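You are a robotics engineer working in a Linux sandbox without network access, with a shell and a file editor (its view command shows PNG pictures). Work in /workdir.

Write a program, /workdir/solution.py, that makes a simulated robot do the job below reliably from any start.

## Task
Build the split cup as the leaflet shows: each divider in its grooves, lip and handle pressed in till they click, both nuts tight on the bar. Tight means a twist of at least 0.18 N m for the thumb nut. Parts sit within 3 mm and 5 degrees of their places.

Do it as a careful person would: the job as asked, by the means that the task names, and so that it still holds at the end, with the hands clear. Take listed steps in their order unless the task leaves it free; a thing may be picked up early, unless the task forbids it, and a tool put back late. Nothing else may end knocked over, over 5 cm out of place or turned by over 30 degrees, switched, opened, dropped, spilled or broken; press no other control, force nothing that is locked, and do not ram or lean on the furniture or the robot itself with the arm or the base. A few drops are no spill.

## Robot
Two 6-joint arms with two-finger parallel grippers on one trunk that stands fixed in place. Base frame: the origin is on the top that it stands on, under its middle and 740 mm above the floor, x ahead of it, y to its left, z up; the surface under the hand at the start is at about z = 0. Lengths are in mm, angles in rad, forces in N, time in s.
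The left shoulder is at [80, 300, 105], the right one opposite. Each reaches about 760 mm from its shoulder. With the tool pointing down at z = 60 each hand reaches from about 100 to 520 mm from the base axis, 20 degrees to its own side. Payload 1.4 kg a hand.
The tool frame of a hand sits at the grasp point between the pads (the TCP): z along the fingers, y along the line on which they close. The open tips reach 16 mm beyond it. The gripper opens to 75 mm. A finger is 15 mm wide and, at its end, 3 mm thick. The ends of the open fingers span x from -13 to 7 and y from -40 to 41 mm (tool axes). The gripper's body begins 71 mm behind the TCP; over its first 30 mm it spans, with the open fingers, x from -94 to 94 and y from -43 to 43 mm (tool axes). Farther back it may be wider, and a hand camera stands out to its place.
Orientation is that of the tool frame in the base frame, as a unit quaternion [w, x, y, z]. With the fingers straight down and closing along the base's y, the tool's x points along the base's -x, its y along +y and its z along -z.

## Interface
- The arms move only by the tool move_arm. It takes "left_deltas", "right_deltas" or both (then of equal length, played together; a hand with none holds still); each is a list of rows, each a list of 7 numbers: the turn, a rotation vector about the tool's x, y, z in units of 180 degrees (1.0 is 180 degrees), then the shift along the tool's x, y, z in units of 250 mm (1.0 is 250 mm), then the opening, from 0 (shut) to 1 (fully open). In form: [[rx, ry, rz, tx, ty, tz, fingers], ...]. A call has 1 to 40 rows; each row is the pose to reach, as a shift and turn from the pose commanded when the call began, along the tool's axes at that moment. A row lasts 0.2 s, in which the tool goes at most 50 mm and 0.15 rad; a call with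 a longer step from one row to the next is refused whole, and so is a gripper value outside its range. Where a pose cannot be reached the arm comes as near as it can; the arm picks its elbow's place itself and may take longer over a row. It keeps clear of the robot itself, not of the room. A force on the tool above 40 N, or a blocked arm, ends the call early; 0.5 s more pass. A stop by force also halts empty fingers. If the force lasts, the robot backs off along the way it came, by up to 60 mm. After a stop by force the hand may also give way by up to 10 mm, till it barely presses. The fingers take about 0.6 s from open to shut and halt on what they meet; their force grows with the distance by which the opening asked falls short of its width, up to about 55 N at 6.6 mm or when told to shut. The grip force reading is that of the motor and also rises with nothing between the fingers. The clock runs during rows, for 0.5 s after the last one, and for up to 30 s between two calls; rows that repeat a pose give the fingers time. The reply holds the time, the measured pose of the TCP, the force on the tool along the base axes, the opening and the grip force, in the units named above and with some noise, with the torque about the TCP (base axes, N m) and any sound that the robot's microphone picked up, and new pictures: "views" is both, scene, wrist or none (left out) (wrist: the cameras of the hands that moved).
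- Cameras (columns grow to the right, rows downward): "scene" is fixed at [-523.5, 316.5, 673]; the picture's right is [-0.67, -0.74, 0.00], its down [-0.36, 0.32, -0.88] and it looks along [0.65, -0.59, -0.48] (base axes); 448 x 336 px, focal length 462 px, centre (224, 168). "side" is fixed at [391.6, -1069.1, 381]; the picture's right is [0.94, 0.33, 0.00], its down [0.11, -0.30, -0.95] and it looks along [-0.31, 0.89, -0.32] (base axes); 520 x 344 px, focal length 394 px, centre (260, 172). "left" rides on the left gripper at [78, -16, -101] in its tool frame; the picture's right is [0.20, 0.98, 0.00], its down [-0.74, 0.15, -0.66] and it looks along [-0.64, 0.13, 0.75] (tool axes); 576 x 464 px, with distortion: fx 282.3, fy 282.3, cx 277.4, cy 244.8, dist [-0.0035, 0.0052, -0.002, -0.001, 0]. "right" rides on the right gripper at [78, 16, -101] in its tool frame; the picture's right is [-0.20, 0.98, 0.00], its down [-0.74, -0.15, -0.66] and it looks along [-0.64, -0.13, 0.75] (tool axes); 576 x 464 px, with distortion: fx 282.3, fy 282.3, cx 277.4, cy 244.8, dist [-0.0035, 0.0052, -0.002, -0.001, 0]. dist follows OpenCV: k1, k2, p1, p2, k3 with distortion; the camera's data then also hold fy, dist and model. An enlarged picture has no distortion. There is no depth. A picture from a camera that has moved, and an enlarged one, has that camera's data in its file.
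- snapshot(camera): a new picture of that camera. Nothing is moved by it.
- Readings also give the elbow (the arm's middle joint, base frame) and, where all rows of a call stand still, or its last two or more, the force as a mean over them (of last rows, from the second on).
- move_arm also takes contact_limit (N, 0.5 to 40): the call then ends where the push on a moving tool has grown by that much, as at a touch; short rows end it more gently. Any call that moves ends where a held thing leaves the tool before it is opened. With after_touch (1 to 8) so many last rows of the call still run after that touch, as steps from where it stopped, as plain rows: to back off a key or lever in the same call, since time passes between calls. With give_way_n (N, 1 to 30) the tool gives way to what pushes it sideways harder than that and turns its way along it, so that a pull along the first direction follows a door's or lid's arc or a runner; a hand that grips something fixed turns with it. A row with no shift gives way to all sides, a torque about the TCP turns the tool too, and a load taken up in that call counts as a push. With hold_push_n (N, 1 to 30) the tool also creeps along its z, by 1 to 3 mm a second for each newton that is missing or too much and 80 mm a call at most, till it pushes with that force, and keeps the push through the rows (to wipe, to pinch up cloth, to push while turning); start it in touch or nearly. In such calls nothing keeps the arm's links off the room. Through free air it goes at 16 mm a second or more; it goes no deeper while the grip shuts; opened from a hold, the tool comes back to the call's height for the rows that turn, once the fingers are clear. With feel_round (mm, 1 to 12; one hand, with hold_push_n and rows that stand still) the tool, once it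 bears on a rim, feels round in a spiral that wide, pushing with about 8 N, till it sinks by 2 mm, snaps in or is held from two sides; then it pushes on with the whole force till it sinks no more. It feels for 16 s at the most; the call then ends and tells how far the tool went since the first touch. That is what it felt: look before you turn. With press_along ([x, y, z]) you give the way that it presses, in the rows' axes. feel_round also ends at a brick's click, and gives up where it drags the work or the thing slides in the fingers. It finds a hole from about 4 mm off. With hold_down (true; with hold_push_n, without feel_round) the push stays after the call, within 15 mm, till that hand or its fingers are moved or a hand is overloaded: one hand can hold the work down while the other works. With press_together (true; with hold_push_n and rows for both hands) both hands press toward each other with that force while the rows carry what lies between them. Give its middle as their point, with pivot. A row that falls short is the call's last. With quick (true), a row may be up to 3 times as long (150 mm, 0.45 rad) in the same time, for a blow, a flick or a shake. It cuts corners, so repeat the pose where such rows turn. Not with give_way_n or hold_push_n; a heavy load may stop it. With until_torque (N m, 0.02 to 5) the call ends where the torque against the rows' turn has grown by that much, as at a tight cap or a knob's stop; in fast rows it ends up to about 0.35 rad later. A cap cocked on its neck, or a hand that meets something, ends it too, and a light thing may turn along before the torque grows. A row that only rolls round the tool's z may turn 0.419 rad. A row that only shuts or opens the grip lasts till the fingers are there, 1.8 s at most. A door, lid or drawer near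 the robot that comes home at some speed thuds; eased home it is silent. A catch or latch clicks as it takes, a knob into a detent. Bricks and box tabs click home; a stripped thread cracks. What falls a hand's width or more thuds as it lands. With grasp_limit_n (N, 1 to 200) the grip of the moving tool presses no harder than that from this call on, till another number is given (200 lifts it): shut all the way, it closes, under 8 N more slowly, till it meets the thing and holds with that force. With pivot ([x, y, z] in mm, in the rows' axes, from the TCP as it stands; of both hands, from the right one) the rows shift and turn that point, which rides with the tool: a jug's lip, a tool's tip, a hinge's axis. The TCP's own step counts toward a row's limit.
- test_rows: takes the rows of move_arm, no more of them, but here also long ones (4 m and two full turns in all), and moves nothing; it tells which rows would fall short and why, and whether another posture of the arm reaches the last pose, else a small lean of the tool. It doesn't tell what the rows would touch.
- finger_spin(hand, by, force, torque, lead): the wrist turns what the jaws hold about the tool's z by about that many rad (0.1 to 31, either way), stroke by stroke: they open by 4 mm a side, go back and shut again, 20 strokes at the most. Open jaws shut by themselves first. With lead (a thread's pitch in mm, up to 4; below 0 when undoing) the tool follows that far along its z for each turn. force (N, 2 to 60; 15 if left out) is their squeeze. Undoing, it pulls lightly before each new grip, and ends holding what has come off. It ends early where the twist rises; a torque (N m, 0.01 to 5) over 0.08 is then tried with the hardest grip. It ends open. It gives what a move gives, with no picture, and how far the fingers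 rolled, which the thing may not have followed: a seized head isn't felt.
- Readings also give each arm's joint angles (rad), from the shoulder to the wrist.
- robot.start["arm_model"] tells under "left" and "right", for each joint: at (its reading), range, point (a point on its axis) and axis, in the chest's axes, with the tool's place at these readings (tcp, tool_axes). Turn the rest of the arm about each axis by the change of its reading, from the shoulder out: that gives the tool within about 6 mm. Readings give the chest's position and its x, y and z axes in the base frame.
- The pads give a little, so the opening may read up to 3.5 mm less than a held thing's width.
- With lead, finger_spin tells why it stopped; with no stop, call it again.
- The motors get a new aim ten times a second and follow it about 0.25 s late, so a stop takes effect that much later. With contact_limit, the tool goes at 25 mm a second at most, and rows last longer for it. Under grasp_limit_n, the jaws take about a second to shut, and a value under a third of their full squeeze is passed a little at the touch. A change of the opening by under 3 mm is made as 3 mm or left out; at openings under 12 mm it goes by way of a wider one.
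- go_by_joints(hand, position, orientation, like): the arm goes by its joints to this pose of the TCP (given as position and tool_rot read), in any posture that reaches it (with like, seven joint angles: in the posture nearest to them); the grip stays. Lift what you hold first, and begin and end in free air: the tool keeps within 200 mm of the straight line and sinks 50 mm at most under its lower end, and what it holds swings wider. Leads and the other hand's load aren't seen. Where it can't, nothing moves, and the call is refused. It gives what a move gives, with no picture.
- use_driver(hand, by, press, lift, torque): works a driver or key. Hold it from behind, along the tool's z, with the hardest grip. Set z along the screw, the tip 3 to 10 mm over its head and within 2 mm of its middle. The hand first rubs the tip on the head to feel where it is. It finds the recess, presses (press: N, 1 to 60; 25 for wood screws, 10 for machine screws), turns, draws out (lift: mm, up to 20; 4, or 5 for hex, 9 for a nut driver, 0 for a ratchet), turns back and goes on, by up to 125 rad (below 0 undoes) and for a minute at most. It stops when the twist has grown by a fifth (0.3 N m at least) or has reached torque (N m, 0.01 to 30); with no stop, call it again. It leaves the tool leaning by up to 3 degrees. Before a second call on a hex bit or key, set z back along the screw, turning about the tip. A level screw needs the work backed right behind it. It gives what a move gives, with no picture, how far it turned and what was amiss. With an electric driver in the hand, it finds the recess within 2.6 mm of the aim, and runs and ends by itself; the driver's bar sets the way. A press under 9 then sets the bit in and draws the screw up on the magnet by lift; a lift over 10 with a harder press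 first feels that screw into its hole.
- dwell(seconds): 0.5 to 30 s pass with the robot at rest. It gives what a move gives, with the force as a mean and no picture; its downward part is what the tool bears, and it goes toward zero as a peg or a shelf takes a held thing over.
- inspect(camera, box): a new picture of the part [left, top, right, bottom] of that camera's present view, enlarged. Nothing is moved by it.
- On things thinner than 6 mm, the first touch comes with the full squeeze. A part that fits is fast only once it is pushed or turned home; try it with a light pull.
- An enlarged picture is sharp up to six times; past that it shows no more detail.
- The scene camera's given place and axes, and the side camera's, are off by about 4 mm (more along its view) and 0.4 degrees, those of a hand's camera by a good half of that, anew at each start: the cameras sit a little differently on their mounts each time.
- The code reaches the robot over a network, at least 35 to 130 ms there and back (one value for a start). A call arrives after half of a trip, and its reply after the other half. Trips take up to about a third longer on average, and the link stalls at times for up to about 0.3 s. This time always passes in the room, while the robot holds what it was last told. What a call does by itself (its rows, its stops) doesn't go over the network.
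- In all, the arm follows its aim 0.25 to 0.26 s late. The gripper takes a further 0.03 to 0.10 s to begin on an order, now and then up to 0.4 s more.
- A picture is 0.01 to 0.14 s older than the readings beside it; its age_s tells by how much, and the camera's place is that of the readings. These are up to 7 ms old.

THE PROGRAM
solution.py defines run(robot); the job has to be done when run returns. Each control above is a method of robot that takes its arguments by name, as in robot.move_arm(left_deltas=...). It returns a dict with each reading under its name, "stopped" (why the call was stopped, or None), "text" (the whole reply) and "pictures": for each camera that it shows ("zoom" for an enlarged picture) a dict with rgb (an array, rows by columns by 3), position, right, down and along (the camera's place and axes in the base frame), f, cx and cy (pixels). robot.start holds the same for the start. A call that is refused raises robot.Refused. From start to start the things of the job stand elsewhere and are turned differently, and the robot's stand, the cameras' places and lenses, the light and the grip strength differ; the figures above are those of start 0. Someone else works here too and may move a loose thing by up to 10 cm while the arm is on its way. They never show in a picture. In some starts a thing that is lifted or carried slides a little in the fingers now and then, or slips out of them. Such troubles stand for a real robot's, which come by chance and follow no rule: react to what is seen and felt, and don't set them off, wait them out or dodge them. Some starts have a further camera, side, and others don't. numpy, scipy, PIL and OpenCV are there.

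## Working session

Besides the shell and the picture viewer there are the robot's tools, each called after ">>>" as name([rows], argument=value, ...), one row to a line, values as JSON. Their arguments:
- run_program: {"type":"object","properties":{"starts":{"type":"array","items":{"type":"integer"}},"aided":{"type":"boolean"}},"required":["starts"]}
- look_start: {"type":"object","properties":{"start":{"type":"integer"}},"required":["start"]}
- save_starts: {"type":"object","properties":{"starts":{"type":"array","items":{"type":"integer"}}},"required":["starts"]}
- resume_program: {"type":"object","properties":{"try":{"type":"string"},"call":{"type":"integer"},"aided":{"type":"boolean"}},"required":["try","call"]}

Start 0 reads:
time: 0.0
left_position: [400.1, 296.2, 108.3]
left_tool_rot: [-0.005, 0.0, 1.0, -0.002]
left_wrist_force: [-0.1, 0.2, 0.6]
left_torque: [0.01, -0.01, 0.02]
left_opening: 74.9
left_grip_force: 0.0
left_joint angles: [0.009, 0.449, 0.0, 1.342, 1.363, 1.566, 0.009]
left_elbow: [194.0, 299.1, 342.9]
right_position: [158.0, -536.3, 118.8]
right_tool_rot: [-0.01, 0.004, 1.0, 0.0]
right_wrist_force: [0.3, -0.3, -0.1]
right_torque: [0.0, 0.0, -0.04]
right_opening: 74.9
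right_grip_force: 0.0
right_joint angles: [-1.021, 0.023, 0.0, 1.829, 1.299, 1.587, -1.014]
right_elbow: [73.8, -321.9, 369.0]
chest position: [-0.1, 0.1, 105.0]
chest axes: [[1.0, 0.0, 0.0], [0.0, 1.0, 0.0], [0.0, 0.0, 1.0]]
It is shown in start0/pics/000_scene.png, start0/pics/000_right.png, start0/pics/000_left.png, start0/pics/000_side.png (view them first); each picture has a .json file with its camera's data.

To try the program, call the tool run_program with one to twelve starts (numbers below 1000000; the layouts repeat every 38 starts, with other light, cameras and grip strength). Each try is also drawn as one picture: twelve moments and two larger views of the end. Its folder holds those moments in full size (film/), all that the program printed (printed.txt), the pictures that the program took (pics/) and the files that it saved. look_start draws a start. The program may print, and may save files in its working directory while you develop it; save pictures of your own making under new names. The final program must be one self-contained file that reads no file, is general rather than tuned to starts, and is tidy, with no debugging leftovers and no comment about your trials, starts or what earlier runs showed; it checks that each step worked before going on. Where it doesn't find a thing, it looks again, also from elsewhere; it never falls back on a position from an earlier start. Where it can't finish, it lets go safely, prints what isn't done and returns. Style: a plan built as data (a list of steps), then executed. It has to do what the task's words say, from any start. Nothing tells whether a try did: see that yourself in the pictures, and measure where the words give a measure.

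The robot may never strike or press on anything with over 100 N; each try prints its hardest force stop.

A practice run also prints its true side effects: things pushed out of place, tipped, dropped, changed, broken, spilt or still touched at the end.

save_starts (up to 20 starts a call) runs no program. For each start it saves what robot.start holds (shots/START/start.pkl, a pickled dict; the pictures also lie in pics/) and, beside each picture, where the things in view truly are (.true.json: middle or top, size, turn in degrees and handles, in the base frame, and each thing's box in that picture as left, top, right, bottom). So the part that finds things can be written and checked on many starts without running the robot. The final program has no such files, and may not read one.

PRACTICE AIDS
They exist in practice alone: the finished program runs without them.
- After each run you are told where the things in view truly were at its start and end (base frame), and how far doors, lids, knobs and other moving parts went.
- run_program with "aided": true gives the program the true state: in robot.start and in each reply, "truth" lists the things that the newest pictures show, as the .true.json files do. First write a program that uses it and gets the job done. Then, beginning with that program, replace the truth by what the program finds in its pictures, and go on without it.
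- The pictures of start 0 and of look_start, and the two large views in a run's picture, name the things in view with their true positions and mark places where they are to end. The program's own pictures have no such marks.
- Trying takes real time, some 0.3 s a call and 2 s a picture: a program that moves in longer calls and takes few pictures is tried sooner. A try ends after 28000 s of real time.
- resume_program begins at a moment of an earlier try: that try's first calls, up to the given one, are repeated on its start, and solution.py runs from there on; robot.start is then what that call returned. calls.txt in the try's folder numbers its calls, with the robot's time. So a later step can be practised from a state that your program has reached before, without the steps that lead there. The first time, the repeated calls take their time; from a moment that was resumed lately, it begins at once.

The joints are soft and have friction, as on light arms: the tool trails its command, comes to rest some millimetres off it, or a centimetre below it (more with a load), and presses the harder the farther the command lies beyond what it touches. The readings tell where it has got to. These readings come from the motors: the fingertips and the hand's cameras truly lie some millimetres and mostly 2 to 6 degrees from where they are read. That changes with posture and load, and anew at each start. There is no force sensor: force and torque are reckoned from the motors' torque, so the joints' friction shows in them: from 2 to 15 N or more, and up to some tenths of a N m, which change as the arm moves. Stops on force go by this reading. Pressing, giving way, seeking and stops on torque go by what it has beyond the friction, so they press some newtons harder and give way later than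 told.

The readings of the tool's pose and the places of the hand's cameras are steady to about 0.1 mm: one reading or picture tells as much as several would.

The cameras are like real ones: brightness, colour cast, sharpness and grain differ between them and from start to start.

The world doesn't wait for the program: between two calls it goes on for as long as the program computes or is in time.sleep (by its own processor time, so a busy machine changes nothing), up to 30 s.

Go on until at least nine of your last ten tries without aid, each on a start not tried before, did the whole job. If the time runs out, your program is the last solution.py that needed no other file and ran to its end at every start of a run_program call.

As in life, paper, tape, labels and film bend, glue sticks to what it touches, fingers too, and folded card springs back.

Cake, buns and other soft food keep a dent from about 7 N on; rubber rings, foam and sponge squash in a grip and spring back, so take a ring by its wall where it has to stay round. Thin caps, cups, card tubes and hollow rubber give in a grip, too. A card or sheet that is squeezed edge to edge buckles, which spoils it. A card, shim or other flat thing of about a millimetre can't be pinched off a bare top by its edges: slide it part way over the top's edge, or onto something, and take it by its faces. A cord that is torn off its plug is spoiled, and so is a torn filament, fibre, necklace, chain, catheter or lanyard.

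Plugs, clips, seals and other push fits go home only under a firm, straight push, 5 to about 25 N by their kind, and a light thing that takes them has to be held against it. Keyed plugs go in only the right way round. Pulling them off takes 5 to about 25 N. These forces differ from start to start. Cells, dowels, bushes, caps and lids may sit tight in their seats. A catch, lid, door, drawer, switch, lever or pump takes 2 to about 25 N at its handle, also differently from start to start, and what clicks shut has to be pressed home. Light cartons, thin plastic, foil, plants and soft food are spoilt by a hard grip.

```bash
cd /workdir; ls -laR . | head -50; for f in start0/pics/*.json; do echo $f; cat $f; echo; done; nproc; free -g; python3 --version
```

```text
.:
total 16
drwxr-xr-x  4 agent agent 4096 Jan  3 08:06 .
drwxr-xr-x 22 root  root  4096 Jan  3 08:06 ..
drwxr-xr-x  2 agent agent 4096 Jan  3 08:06 pics
drwxr-xr-x  3 agent agent 4096 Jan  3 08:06 start0

./pics:
total 8
drwxr-xr-x 2 agent agent 4096 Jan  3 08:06 .
drwxr-xr-x 4 agent agent 4096 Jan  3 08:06 ..

./start0:
total 12
drwxr-xr-x 3 agent agent 4096 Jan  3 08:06 .
drwxr-xr-x 4 agent agent 4096 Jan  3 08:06 ..
drwxr-xr-x 2 agent agent 4096 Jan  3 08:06 pics

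./start0/pics:
total 1240
drwxr-xr-x 2 agent agent   4096 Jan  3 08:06 .
drwxr-xr-x 3 agent agent   4096 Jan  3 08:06 ..
-rw-r--r-- 1 agent agent    274 Jan  1  1970 000_left.json
-rw-r--r-- 1 agent agent 304040 Jan  1  1970 000_left.png
-rw-r--r-- 1 agent agent    274 Jan  1  1970 000_right.json
-rw-r--r-- 1 agent agent 384269 Jan  1  1970 000_right.png
-rw-r--r-- 1 agent agent    196 Jan  1  1970 000_scene.json
-rw-r--r-- 1 agent agent 227399 Jan  1  1970 000_scene.png
-rw-r--r-- 1 agent agent    196 Jan  1  1970 000_side.json
-rw-r--r-- 1 agent agent 320922 Jan  1  1970 000_side.png
start0/pics/000_left.json
{"position": [323.2, 281.2, 209.2], "right": [-0.2032, 0.9792, -0.0025], "down": [0.7456, 0.1564, 0.6478], "along": [0.6346, 0.1297, -0.7619], "f": 282.3, "cx": 277.4, "cy": 244.8, "fy": 282.3, "dist": [-0.0035, 0.0052, -0.002, -0.001, 0], "model": "radial", "age_s": 0.029}
start0/pics/000_right.json
{"position": [83.6, -519.7, 220.3], "right": [0.2093, 0.9778, -0.0045], "down": [0.7498, -0.1576, 0.6426], "along": [0.6277, -0.1379, -0.7661], "f": 282.3, "cx": 277.4, "cy": 244.8, "fy": 282.3, "dist": [-0.0035, 0.0052, -0.002, -0.001, 0], "model": "radial", "age_s": 0.03}
start0/pics/000_scene.json
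{"position": [-523.5, 316.5, 673.0], "right": [-0.6711, -0.7414, 0.0], "down": [-0.3584, 0.3244, -0.8754], "along": [0.649, -0.5874, -0.4835], "f": 461.6, "cx": 224.0, "cy": 168.0, "age_s": 0.102}
start0/pics/000_side.json
{"position": [391.6, -1069.1, 381.0], "right": [0.9438, 0.3306, 0.0], "down": [0.1056, -0.3015, -0.9476], "along": [-0.3133, 0.8943, -0.3194], "f": 393.8, "cx": 260.0, "cy": 172.0, "age_s": 0.071}
2
               total        used        free      shared  buff/cache   available
Mem:               3           0           3           0           0           3
Swap:              0           0           0
Python 3.13.15
```

View /workdir/start0/pics/000_scene.png

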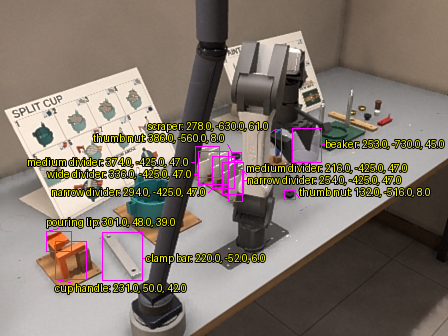

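View /workdir/start0/pics/000_right.png

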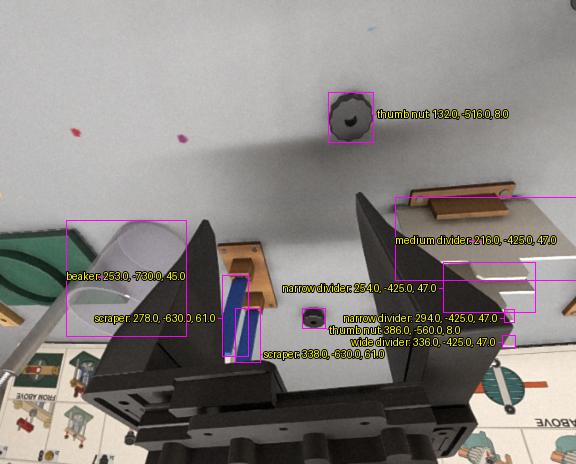

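View /workdir/start0/pics/000_left.png

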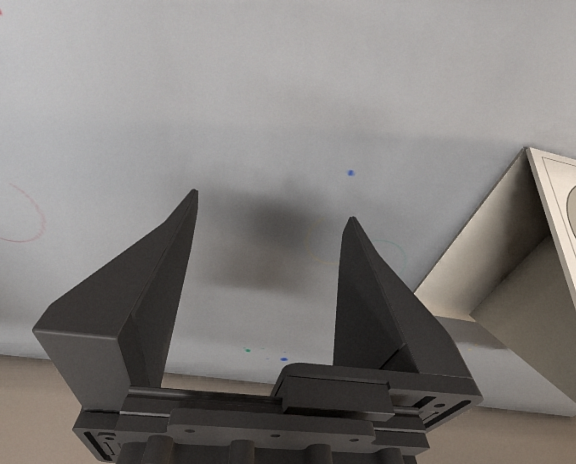

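View /workdir/start0/pics/000_side.png

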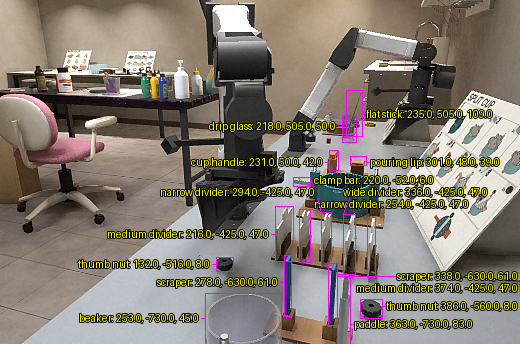

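>>> save_starts(starts=[0,1,2,3,4,5,6,7,8,9,10,11,12,13,14,15,16,17,18,19])

```text
shots/0: start.pkl, pics/000_scene.true.json, pics/000_right.true.json, pics/000_left.true.json, pics/000_side.true.json
shots/1: start.pkl, pics/000_scene.true.json, pics/000_right.true.json, pics/000_left.true.json, pics/000_side.true.json
shots/2: start.pkl, pics/000_scene.true.json, pics/000_right.true.json, pics/000_left.true.json, pics/000_side.true.json
shots/3: start.pkl, pics/000_scene.true.json, pics/000_right.true.json, pics/000_left.true.json, pics/000_side.true.json
shots/4: start.pkl, pics/000_scene.true.json, pics/000_right.true.json, pics/000_left.true.json, pics/000_side.true.json
shots/5: start.pkl, pics/000_scene.true.json, pics/000_right.true.json, pics/000_left.true.json, pics/000_side.true.json
shots/6: start.pkl, pics/000_scene.true.json, pics/000_right.true.json, pics/000_left.true.json, pics/000_side.true.json
shots/7: start.pkl, pics/000_scene.true.json, pics/000_right.true.json, pics/000_left.true.json, pics/000_side.true.json
shots/8: start.pkl, pics/000_scene.true.json, pics/000_right.true.json, pics/000_left.true.json, pics/000_side.true.json
shots/9: start.pkl, pics/000_scene.true.json, pics/000_right.true.json, pics/000_left.true.json, pics/000_side.true.json
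shots/10: start.pkl, pics/000_scene.true.json, pics/000_right.true.json, pics/000_left.true.json, pics/000_side.true.json
shots/11: start.pkl, pics/000_scene.true.json, pics/000_right.true.json, pics/000_left.true.json, pics/000_side.true.json
shots/12: start.pkl, pics/000_scene.true.json, pics/000_right.true.json, pics/000_left.true.json, pics/000_side.true.json
shots/13: start.pkl, pics/000_scene.true.json, pics/000_right.true.json, pics/000_left.true.json, pics/000_side.true.json
start 14: the simulator could not run this start; take another
shots/15: start.pkl, pics/000_scene.true.json, pics/000_right.true.json, pics/000_left.true.json, pics/000_side.true.json
shots/16: start.pkl, pics/000_scene.true.json, pics/000_right.true.json, pics/000_left.true.json, pics/000_side.true.json
shots/17: start.pkl, pics/000_scene.true.json, pics/000_right.true.json, pics/000_left.true.json, pics/000_side.true.json
shots/18: start.pkl, pics/000_scene.true.json, pics/000_right.true.json, pics/000_left.true.json, pics/000_side.true.json
shots/19: start.pkl, pics/000_scene.true.json, pics/000_right.true.json, pics/000_left.true.json, pics/000_side.true.json
```

>>> look_start(start=1)

```text
time: 0.0
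left_position: [397.7, 296.0, 123.7]
left_tool_rot: [-0.009, 0.0, 1.0, -0.004]
left_wrist_force: [0.1, -0.6, -0.2]
left_torque: [0.03, -0.01, -0.04]
left_opening: 75.1
left_grip_force: 0.1
left_joint angles: [0.007, 0.45, 0.0, 1.279, 1.429, 1.564, 0.007]
left_elbow: [195.0, 299.0, 343.0]
right_position: [158.6, -538.3, 120.8]
right_tool_rot: [-0.008, 0.002, 1.0, -0.003]
right_wrist_force: [0.1, 0.1, -0.8]
right_torque: [0.0, 0.04, 0.02]
right_opening: 75.1
right_grip_force: 0.1
right_joint angles: [-1.021, 0.023, 0.0, 1.822, 1.299, 1.588, -1.018]
right_elbow: [73.9, -322.1, 369.1]
chest position: [0.1, 0.0, 105.2]
chest axes: [[1.0, 0.0, 0.0], [0.0, 1.0, 0.0], [0.0, 0.0, 1.0]]
pictures: runs/002_start1/pics/000_scene.png, runs/002_start1/pics/000_right.png, runs/002_start1/pics/000_left.png, runs/002_start1/pics/000_side.png
```

```bash
cd /workdir; ls shots/0 shots/0/pics; for c in scene side right left; do echo $c; cat shots/0/pics/000_$c.true.json; echo; done; python3 -c "
import pickle
d=pickle.load(open('shots/0/start.pkl','rb'))
for k,v in d.items():
    if k=='pictures':
        for c,p in v.items(): print(c,{a:(b if a!='rgb' else b.shape) for a,b in p.items()})
    else: print(k,v)
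"
```

```text
shots/0:
pics
start.pkl

shots/0/pics:
000_left.json
000_left.png
000_left.true.json
000_right.json
000_right.png
000_right.true.json
000_scene.json
000_scene.png
000_scene.true.json
000_side.json
000_side.png
000_side.true.json
scene
{"time_s": 0.0, "things": [{"name": "narrow divider", "centre": [254.0, -425.0, 47.0], "size": [78.0, 2.0, 82.0], "yaw": -90.0, "tilt": 1, "foot_top_z": [6.0, 88.0], "box": [222, 162, 243, 194]}, {"name": "medium divider", "centre": [374.0, -425.0, 47.0], "size": [103.0, 2.0, 82.0], "yaw": -90.0, "tilt": 1, "foot_top_z": [6.0, 88.0], "box": [195, 146, 219, 177]}, {"name": "wide divider", "centre": [336.0, -425.0, 47.0], "size": [111.0, 2.0, 82.0], "yaw": -90.0, "tilt": 1, "foot_top_z": [6.0, 88.0], "box": [198, 151, 228, 184]}, {"name": "medium divider", "centre": [216.0, -425.0, 47.0], "size": [103.0, 2.0, 82.0], "yaw": -90.0, "tilt": 1, "foot_top_z": [6.0, 88.0], "box": [228, 169, 242, 201]}, {"name": "narrow divider", "centre": [294.0, -425.0, 47.0], "size": [78.0, 2.0, 82.0], "yaw": -90.0, "tilt": 1, "foot_top_z": [6.0, 88.0], "box": [212, 156, 234, 188]}, {"name": "clamp bar", "centre": [220.0, -52.0, 6.0], "size": [22.0, 166.0, 12.0], "yaw": -98.0, "tilt": 0, "foot_top_z": [0.0, 12.0], "box": [102, 232, 142, 280]}, {"name": "thumb nut", "centre": [132.0, -516.0, 8.0], "size": [30.0, 30.0, 15.0], "yaw": -109.0, "tilt": 0, "foot_top_z": [0.0, 15.0], "box": [284, 190, 295, 199]}, {"name": "thumb nut", "centre": [386.0, -560.0, 8.0], "size": [30.0, 30.0, 15.0], "yaw": -121.0, "tilt": 0, "foot_top_z": [0.0, 15.0], "box": [231, 152, 241, 160]}, {"name": "cup handle", "centre": [231.0, 50.0, 42.0], "size": [60.0, 16.0, 62.0], "yaw": -90.0, "tilt": 3, "foot_top_z": [10.0, 75.0], "box": [55, 241, 86, 279]}, {"name": "pouring lip",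 "centre": [301.0, 48.0, 39.0], "size": [36.0, 41.0, 42.0], "yaw": -90.0, "tilt": 2, "foot_top_z": [17.0, 61.0], "box": [46, 231, 71, 251]}, {"name": "scraper", "centre": [278.0, -630.0, 61.0], "size": [17.0, 5.0, 104.0], "yaw": -90.0, "tilt": 0, "foot_top_z": [9.0, 113.0], "box": [275, 129, 281, 157]}, {"name": "scraper", "centre": [338.0, -630.0, 61.0], "size": [17.0, 5.0, 104.0], "yaw": -90.0, "tilt": 0, "foot_top_z": [9.0, 113.0]}, {"name": "beaker", "centre": [253.0, -730.0, 45.0], "size": [85.0, 85.0, 90.0], "yaw": -90.0, "tilt": 0, "foot_top_z": [0.0, 90.0], "box": [292, 128, 321, 162]}, {"name": "flat stick", "centre": [235.0, 505.0, 109.0], "size": [200.0, 25.0, 2.0], "yaw": 180.0, "tilt": 76, "foot_top_z": [12.0, 206.0]}, {"name": "drip glass", "centre": [218.0, 505.0, 50.0], "size": [48.0, 48.0, 100.0], "yaw": -90.0, "tilt": 0, "foot_top_z": [0.0, 100.0]}, {"name": "paddle", "centre": [363.0, -730.0, 83.0], "size": [74.0, 68.0, 166.0], "yaw": -90.0, "tilt": 0, "foot_top_z": [0.0, 166.0]}]}
side
{"time_s": 0.0, "things": [{"name": "narrow divider", "centre": [254.0, -425.0, 47.0], "size": [78.0, 2.0, 82.0], "yaw": -90.0, "tilt": 1, "foot_top_z": [6.0, 88.0], "box": [299, 209, 310, 262]}, {"name": "medium divider", "centre": [374.0, -425.0, 47.0], "size": [103.0, 2.0, 82.0], "yaw": -90.0, "tilt": 1, "foot_top_z": [6.0, 88.0], "box": [367, 217, 375, 277]}, {"name": "wide divider", "centre": [336.0, -425.0, 47.0], "size": [111.0, 2.0, 82.0], "yaw": -90.0, "tilt": 1, "foot_top_z": [6.0, 88.0], "box": [343, 214, 355, 274]}, {"name": "medium divider", "centre": [216.0, -425.0, 47.0], "size": [103.0, 2.0, 82.0], "yaw": -90.0, "tilt": 1, "foot_top_z": [6.0, 88.0], "box": [275, 206, 293, 261]}, {"name": "narrow divider", "centre": [294.0, -425.0, 47.0], "size": [78.0, 2.0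, 82.0], "yaw": -90.0, "tilt": 1, "foot_top_z": [6.0, 88.0], "box": [321, 212, 331, 265]}, {"name": "clamp bar", "centre": [220.0, -52.0, 6.0], "size": [22.0, 166.0, 12.0], "yaw": -98.0, "tilt": 0, "foot_top_z": [0.0, 12.0], "box": [293, 177, 310, 186]}, {"name": "thumb nut", "centre": [132.0, -516.0, 8.0], "size": [30.0, 30.0, 15.0], "yaw": -109.0, "tilt": 0, "foot_top_z": [0.0, 15.0], "box": [216, 257, 233, 271]}, {"name": "thumb nut", "centre": [386.0, -560.0, 8.0], "size": [30.0, 30.0, 15.0], "yaw": -121.0, "tilt": 0, "foot_top_z": [0.0, 15.0], "box": [360, 299, 382, 318]}, {"name": "cup handle", "centre": [231.0, 50.0, 42.0], "size": [60.0, 16.0, 62.0], "yaw": -90.0, "tilt": 3, "foot_top_z": [10.0, 75.0], "box": [329, 150, 338, 170]}, {"name": "pouring lip", "centre": [301.0, 48.0, 39.0], "size": [36.0, 41.0, 42.0], "yaw": -90.0, "tilt": 2, "foot_top_z": [17.0, 61.0], "box": [350, 156, 366, 165]}, {"name": "scraper", "centre": [278.0, -630.0, 61.0], "size": [17.0, 5.0, 104.0], "yaw": -90.0, "tilt": 0, "foot_top_z": [9.0, 113.0], "box": [284, 255, 291, 316]}, {"name": "scraper", "centre": [338.0, -630.0, 61.0], "size": [17.0, 5.0, 104.0], "yaw": -90.0, "tilt": 0, "foot_top_z": [9.0, 113.0], "box": [328, 263, 337, 325]}, {"name": "beaker", "centre": [253.0, -730.0, 45.0], "size": [85.0, 85.0, 90.0], "yaw": -90.0, "tilt": 0, "foot_top_z": [0.0, 90.0], "box": [205, 293, 281, 344]}, {"name": "flat stick", "centre": [235.0, 505.0, 109.0], "size": [200.0, 25.0, 2.0], "yaw": 180.0, "tilt": 76, "foot_top_z": [12.0, 206.0], "box": [346, 90, 362, 136]}, {"name": "drip glass", "centre": [218.0, 505.0, 50.0], "size": [48.0, 48.0, 100.0], "yaw": -90.0, "tilt": 0, "foot_top_z": [0.0, 100.0], "box": [342, 115, 356, 142]}, {"name": "paddle", "centre": [363.0, -730.0, 83.0], "size":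 [74.0, 68.0, 166.0], "yaw": -90.0, "tilt": 0, "foot_top_z": [0.0, 166.0], "box": [337, 274, 350, 344]}]}
right
{"time_s": 0.0, "things": [{"name": "narrow divider", "centre": [254.0, -425.0, 47.0], "size": [78.0, 2.0, 82.0], "yaw": -90.0, "tilt": 1, "foot_top_z": [6.0, 88.0], "box": [443, 262, 535, 312]}, {"name": "medium divider", "centre": [374.0, -425.0, 47.0], "size": [103.0, 2.0, 82.0], "yaw": -90.0, "tilt": 1, "foot_top_z": [6.0, 88.0]}, {"name": "wide divider", "centre": [336.0, -425.0, 47.0], "size": [111.0, 2.0, 82.0], "yaw": -90.0, "tilt": 1, "foot_top_z": [6.0, 88.0], "box": [502, 335, 515, 347]}, {"name": "medium divider", "centre": [216.0, -425.0, 47.0], "size": [103.0, 2.0, 82.0], "yaw": -90.0, "tilt": 1, "foot_top_z": [6.0, 88.0], "box": [395, 197, 584, 280]}, {"name": "narrow divider", "centre": [294.0, -425.0, 47.0], "size": [78.0, 2.0, 82.0], "yaw": -90.0, "tilt": 1, "foot_top_z": [6.0, 88.0], "box": [504, 309, 514, 322]}, {"name": "clamp bar", "centre": [220.0, -52.0, 6.0], "size": [22.0, 166.0, 12.0], "yaw": -98.0, "tilt": 0, "foot_top_z": [0.0, 12.0]}, {"name": "thumb nut", "centre": [132.0, -516.0, 8.0], "size": [30.0, 30.0, 15.0], "yaw": -109.0, "tilt": 0, "foot_top_z": [0.0, 15.0], "box": [328, 92, 373, 142]}, {"name": "thumb nut", "centre": [386.0, -560.0, 8.0], "size": [30.0, 30.0, 15.0], "yaw": -121.0, "tilt": 0, "foot_top_z": [0.0, 15.0], "box": [302, 308, 325, 328]}, {"name": "cup handle", "centre": [231.0, 50.0, 42.0], "size": [60.0, 16.0, 62.0], "yaw": -90.0, "tilt": 3, "foot_top_z": [10.0, 75.0]}, {"name": "pouring lip", "centre": [301.0, 48.0, 39.0], "size": [36.0, 41.0, 42.0], "yaw": -90.0, "tilt": 2, "foot_top_z": [17.0, 61.0]}, {"name": "scraper", "centre": [278.0, -630.0, 61.0], "size": [17.0, 5.0, 104.0], "yaw": -90.0, "tilt": 0, "foot_top_z":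 [9.0, 113.0], "box": [222, 275, 248, 356]}, {"name": "scraper", "centre": [338.0, -630.0, 61.0], "size": [17.0, 5.0, 104.0], "yaw": -90.0, "tilt": 0, "foot_top_z": [9.0, 113.0], "box": [235, 308, 260, 362]}, {"name": "beaker", "centre": [253.0, -730.0, 45.0], "size": [85.0, 85.0, 90.0], "yaw": -90.0, "tilt": 0, "foot_top_z": [0.0, 90.0], "box": [66, 220, 186, 336]}, {"name": "flat stick", "centre": [235.0, 505.0, 109.0], "size": [200.0, 25.0, 2.0], "yaw": 180.0, "tilt": 76, "foot_top_z": [12.0, 206.0]}, {"name": "drip glass", "centre": [218.0, 505.0, 50.0], "size": [48.0, 48.0, 100.0], "yaw": -90.0, "tilt": 0, "foot_top_z": [0.0, 100.0]}, {"name": "paddle", "centre": [363.0, -730.0, 83.0], "size": [74.0, 68.0, 166.0], "yaw": -90.0, "tilt": 0, "foot_top_z": [0.0, 166.0]}]}
left
{"time_s": 0.0, "things": [{"name": "narrow divider", "centre": [254.0, -425.0, 47.0], "size": [78.0, 2.0, 82.0], "yaw": -90.0, "tilt": 1, "foot_top_z": [6.0, 88.0]}, {"name": "medium divider", "centre": [374.0, -425.0, 47.0], "size": [103.0, 2.0, 82.0], "yaw": -90.0, "tilt": 1, "foot_top_z": [6.0, 88.0]}, {"name": "wide divider", "centre": [336.0, -425.0, 47.0], "size": [111.0, 2.0, 82.0], "yaw": -90.0, "tilt": 1, "foot_top_z": [6.0, 88.0]}, {"name": "medium divider", "centre": [216.0, -425.0, 47.0], "size": [103.0, 2.0, 82.0], "yaw": -90.0, "tilt": 1, "foot_top_z": [6.0, 88.0]}, {"name": "narrow divider", "centre": [294.0, -425.0, 47.0], "size": [78.0, 2.0, 82.0], "yaw": -90.0, "tilt": 1, "foot_top_z": [6.0, 88.0]}, {"name": "clamp bar", "centre": [220.0, -52.0, 6.0], "size": [22.0, 166.0, 12.0], "yaw": -98.0, "tilt": 0, "foot_top_z": [0.0, 12.0]}, {"name": "thumb nut", "centre": [132.0, -516.0, 8.0], "size": [30.0, 30.0, 15.0], "yaw": -109.0, "tilt": 0, "foot_top_z": [0.0, 15.0]}, {"name": "thumb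 nut", "centre": [386.0, -560.0, 8.0], "size": [30.0, 30.0, 15.0], "yaw": -121.0, "tilt": 0, "foot_top_z": [0.0, 15.0]}, {"name": "cup handle", "centre": [231.0, 50.0, 42.0], "size": [60.0, 16.0, 62.0], "yaw": -90.0, "tilt": 3, "foot_top_z": [10.0, 75.0]}, {"name": "pouring lip", "centre": [301.0, 48.0, 39.0], "size": [36.0, 41.0, 42.0], "yaw": -90.0, "tilt": 2, "foot_top_z": [17.0, 61.0]}, {"name": "scraper", "centre": [278.0, -630.0, 61.0], "size": [17.0, 5.0, 104.0], "yaw": -90.0, "tilt": 0, "foot_top_z": [9.0, 113.0]}, {"name": "scraper", "centre": [338.0, -630.0, 61.0], "size": [17.0, 5.0, 104.0], "yaw": -90.0, "tilt": 0, "foot_top_z": [9.0, 113.0]}, {"name": "beaker", "centre": [253.0, -730.0, 45.0], "size": [85.0, 85.0, 90.0], "yaw": -90.0, "tilt": 0, "foot_top_z": [0.0, 90.0]}, {"name": "flat stick", "centre": [235.0, 505.0, 109.0], "size": [200.0, 25.0, 2.0], "yaw": 180.0, "tilt": 76, "foot_top_z": [12.0, 206.0]}, {"name": "drip glass", "centre": [218.0, 505.0, 50.0], "size": [48.0, 48.0, 100.0], "yaw": -90.0, "tilt": 0, "foot_top_z": [0.0, 100.0]}, {"name": "paddle", "centre": [363.0, -730.0, 83.0], "size": [74.0, 68.0, 166.0], "yaw": -90.0, "tilt": 0, "foot_top_z": [0.0, 166.0]}]}
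stopped None
text time: 0.0
left_position: [400.1, 296.2, 108.3]
left_tool_rot: [-0.005, 0.0, 1.0, -0.002]
left_wrist_force: [-0.1, 0.2, 0.6]
left_torque: [0.01, -0.01, 0.02]
left_opening: 74.9
left_grip_force: 0.0
left_joint angles: [0.009, 0.449, 0.0, 1.342, 1.363, 1.566, 0.009]
left_elbow: [194.0, 299.1, 342.9]
right_position: [158.0, -536.3, 118.8]
right_tool_rot: [-0.01, 0.004, 1.0, 0.0]
right_wrist_force: [0.3, -0.3, -0.1]
right_torque: [0.0, 0.0, -0.04]
right_opening: 74.9
right_grip_force: 0.0
right_joint angles: [-1.021, 0.023, 0.0, 1.829, 1.299, 1.587, -1.014]
right_elbow: [73.8, -321.9, 369.0]
chest position: [-0.1, 0.1, 105.0]
chest axes: [[1.0, 0.0, 0.0], [0.0, 1.0, 0.0], [0.0, 0.0, 1.0]]
time 0.0
left_position [400.1, 296.2, 108.3]
left_tool_rot [-0.005, 0.0, 1.0, -0.002]
left_wrist_force [-0.1, 0.2, 0.6]
left_torque [0.01, -0.01, 0.02]
left_opening 74.9
left_grip_force 0.0
left_joint angles [0.009, 0.449, 0.0, 1.342, 1.363, 1.566, 0.009]
left_elbow [194.0, 299.1, 342.9]
right_position [158.0, -536.3, 118.8]
right_tool_rot [-0.01, 0.004, 1.0, 0.0]
right_wrist_force [0.3, -0.3, -0.1]
right_torque [0.0, 0.0, -0.04]
right_opening 74.9
right_grip_force 0.0
right_joint angles [-1.021, 0.023, 0.0, 1.829, 1.299, 1.587, -1.014]
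right_elbow [73.8, -321.9, 369.0]
chest position [-0.1, 0.1, 105.0]
chest axes [[1.0, 0.0, 0.0], [0.0, 1.0, 0.0], [0.0, 0.0, 1.0]]
scene {'position': array([-523.5,  316.5,  673. ]), 'right': array([-0.6711, -0.7414,  0.    ]), 'down': array([-0.3584,  0.3244, -0.8754]), 'along': array([ 0.649 , -0.5874, -0.4835]), 'f': 461.6, 'cx': 224.0, 'cy': 168.0, 'age_s': 0.102, 'rgb': (336, 448, 3)}
right {'position': array([  83.6, -519.7,  220.3]), 'right': array([ 0.2093,  0.9778, -0.0045]), 'down': array([ 0.7498, -0.1576,  0.6426]), 'along': array([ 0.6277, -0.1379, -0.7661]), 'f': 282.3, 'cx': 277.4, 'cy': 244.8, 'fy': 282.3, 'dist': array([-0.0035,  0.0052, -0.002 , -0.001 ,  0.    ]), 'model': 'radial', 'age_s': 0.03, 'rgb': (464, 576, 3)}
left {'position': array([323.2, 281.2, 209.2]), 'right': array([-0.2032,  0.9792, -0.0025]), 'down': array([0.7456, 0.1564, 0.6478]), 'along': array([ 0.6346,  0.1297, -0.7619]), 'f': 282.3, 'cx': 277.4, 'cy': 244.8, 'fy': 282.3, 'dist': array([-0.0035,  0.0052, -0.002 , -0.001 ,  0.    ]), 'model': 'radial', 'age_s': 0.029, 'rgb': (464, 576, 3)}
side {'position': array([  391.6, -1069.1,   381. ]), 'right': array([0.9438, 0.3306, 0.    ]), 'down': array([ 0.1056, -0.3015, -0.9476]), 'along': array([-0.3133,  0.8943, -0.3194]), 'f': 393.8, 'cx': 260.0, 'cy': 172.0, 'age_s': 0.071, 'rgb': (344, 520, 3)}
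arm_model {'left': {'at': [0.00785, 0.44803, 0.0, 1.34216, 1.3624, 1.56591, 0.00785], 'range': [[-2.58309, 3.01942], [-1.53589, 2.05949], [0.0, 0.0], [0.03491, 3.05433], [-1.53589, 1.53589], [0.03491, 3.10669], [-2.05949, 2.05949]], 'point': [[60.0, 300.0, -40.9], [80.0, 299.8, 0.0], [80.0, 299.8, 0.0], [194.3, 298.9, 238.0], [446.5, 296.9, 243.2], [485.2, 296.6, 168.8], [445.3, 296.8, 133.9]], 'axis': [[0.0, 0.0, -1.0], [0.0079, 1.0, 0.0], [0.0, 0.0, 0.0], [0.0079, 1.0, 0.0], [0.0079, 1.0, 0.0], [0.9999, -0.0079, -0.011], [0.011, 0.0049, 0.9999]], 'slides': [False, False, False, False, False, False, False], 'tcp': [399.9, 296.1, 3.4], 'tool_axes': [[-0.9999, 0.0, 0.011], [-0.0001, 1.0, -0.0049], [-0.011, -0.0049, -0.9999]]}, 'right': {'at': [-1.02032, 0.02356, 0.0, 1.82911, 1.29887, 1.58738, -1.01351], 'range': [[-2.58309, 3.01942], [-1.53589, 2.05949], [0.0, 0.0], [0.03491, 3.05433], [-1.53589, 1.53589], [0.03491, 3.10669], [-2.05949, 2.05949]], 'point': [[60.0, -300.0, -40.9], [70.5, -317.0, 0.0], [70.5, -317.0, 0.0], [73.7, -322.3, 264.0], [205.6, -537.1, 253.5], [225.8, -570.2, 179.1], [204.5, -536.5, 144.2]], 'axis': [[0.0, 0.0, 1.0], [0.8523, 0.5231, 0.0], [0.0, 0.0, 0.0], [0.8523, 0.5231, 0.0], [0.8523, 0.5231, 0.0], [-0.5231, 0.8522, 0.0098], [-0.0193, -0.0003, -0.9998]], 'slides': [False, False, False, False, False, False, False], 'tcp': [158.0, -536.2, 14.0], 'tool_axes': [[-0.9998, 0.0067, 0.0193], [0.0067, 1.0, -0.0004], [-0.0193, -0.0003, -0.9998]]}}
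```

>>> save_starts(starts=[20,21,22,23,24,25,26,27,28,29,30,31,32,33,34,35,36,37])

```text
shots/20: start.pkl, pics/000_scene.true.json, pics/000_right.true.json, pics/000_left.true.json, pics/000_side.true.json
shots/21: start.pkl, pics/000_scene.true.json, pics/000_right.true.json, pics/000_left.true.json, pics/000_side.true.json
shots/22: start.pkl, pics/000_scene.true.json, pics/000_right.true.json, pics/000_left.true.json, pics/000_side.true.json
shots/23: start.pkl, pics/000_scene.true.json, pics/000_right.true.json, pics/000_left.true.json, pics/000_side.true.json
shots/24: start.pkl, pics/000_scene.true.json, pics/000_right.true.json, pics/000_left.true.json, pics/000_side.true.json
shots/25: start.pkl, pics/000_scene.true.json, pics/000_right.true.json, pics/000_left.true.json, pics/000_side.true.json
shots/26: start.pkl, pics/000_scene.true.json, pics/000_right.true.json, pics/000_left.true.json, pics/000_side.true.json
shots/27: start.pkl, pics/000_scene.true.json, pics/000_right.true.json, pics/000_left.true.json, pics/000_side.true.json
shots/28: start.pkl, pics/000_scene.true.json, pics/000_right.true.json, pics/000_left.true.json, pics/000_side.true.json
shots/29: start.pkl, pics/000_scene.true.json, pics/000_right.true.json, pics/000_left.true.json, pics/000_side.true.json
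shots/30: start.pkl, pics/000_scene.true.json, pics/000_right.true.json, pics/000_left.true.json, pics/000_side.true.json
shots/31: start.pkl, pics/000_scene.true.json, pics/000_right.true.json, pics/000_left.true.json, pics/000_side.true.json
shots/32: start.pkl, pics/000_scene.true.json, pics/000_right.true.json, pics/000_left.true.json, pics/000_side.true.json
shots/33: start.pkl, pics/000_scene.true.json, pics/000_right.true.json, pics/000_left.true.json, pics/000_side.true.json
shots/34: start.pkl, pics/000_scene.true.json, pics/000_right.true.json, pics/000_left.true.json, pics/000_side.true.json
shots/35: start.pkl, pics/000_scene.true.json, pics/000_right.true.json, pics/000_left.true.json, pics/000_side.true.json
shots/36: start.pkl, pics/000_scene.true.json, pics/000_right.true.json, pics/000_left.true.json, pics/000_side.true.json
shots/37: start.pkl, pics/000_scene.true.json, pics/000_right.true.json, pics/000_left.true.json, pics/000_side.true.json
```

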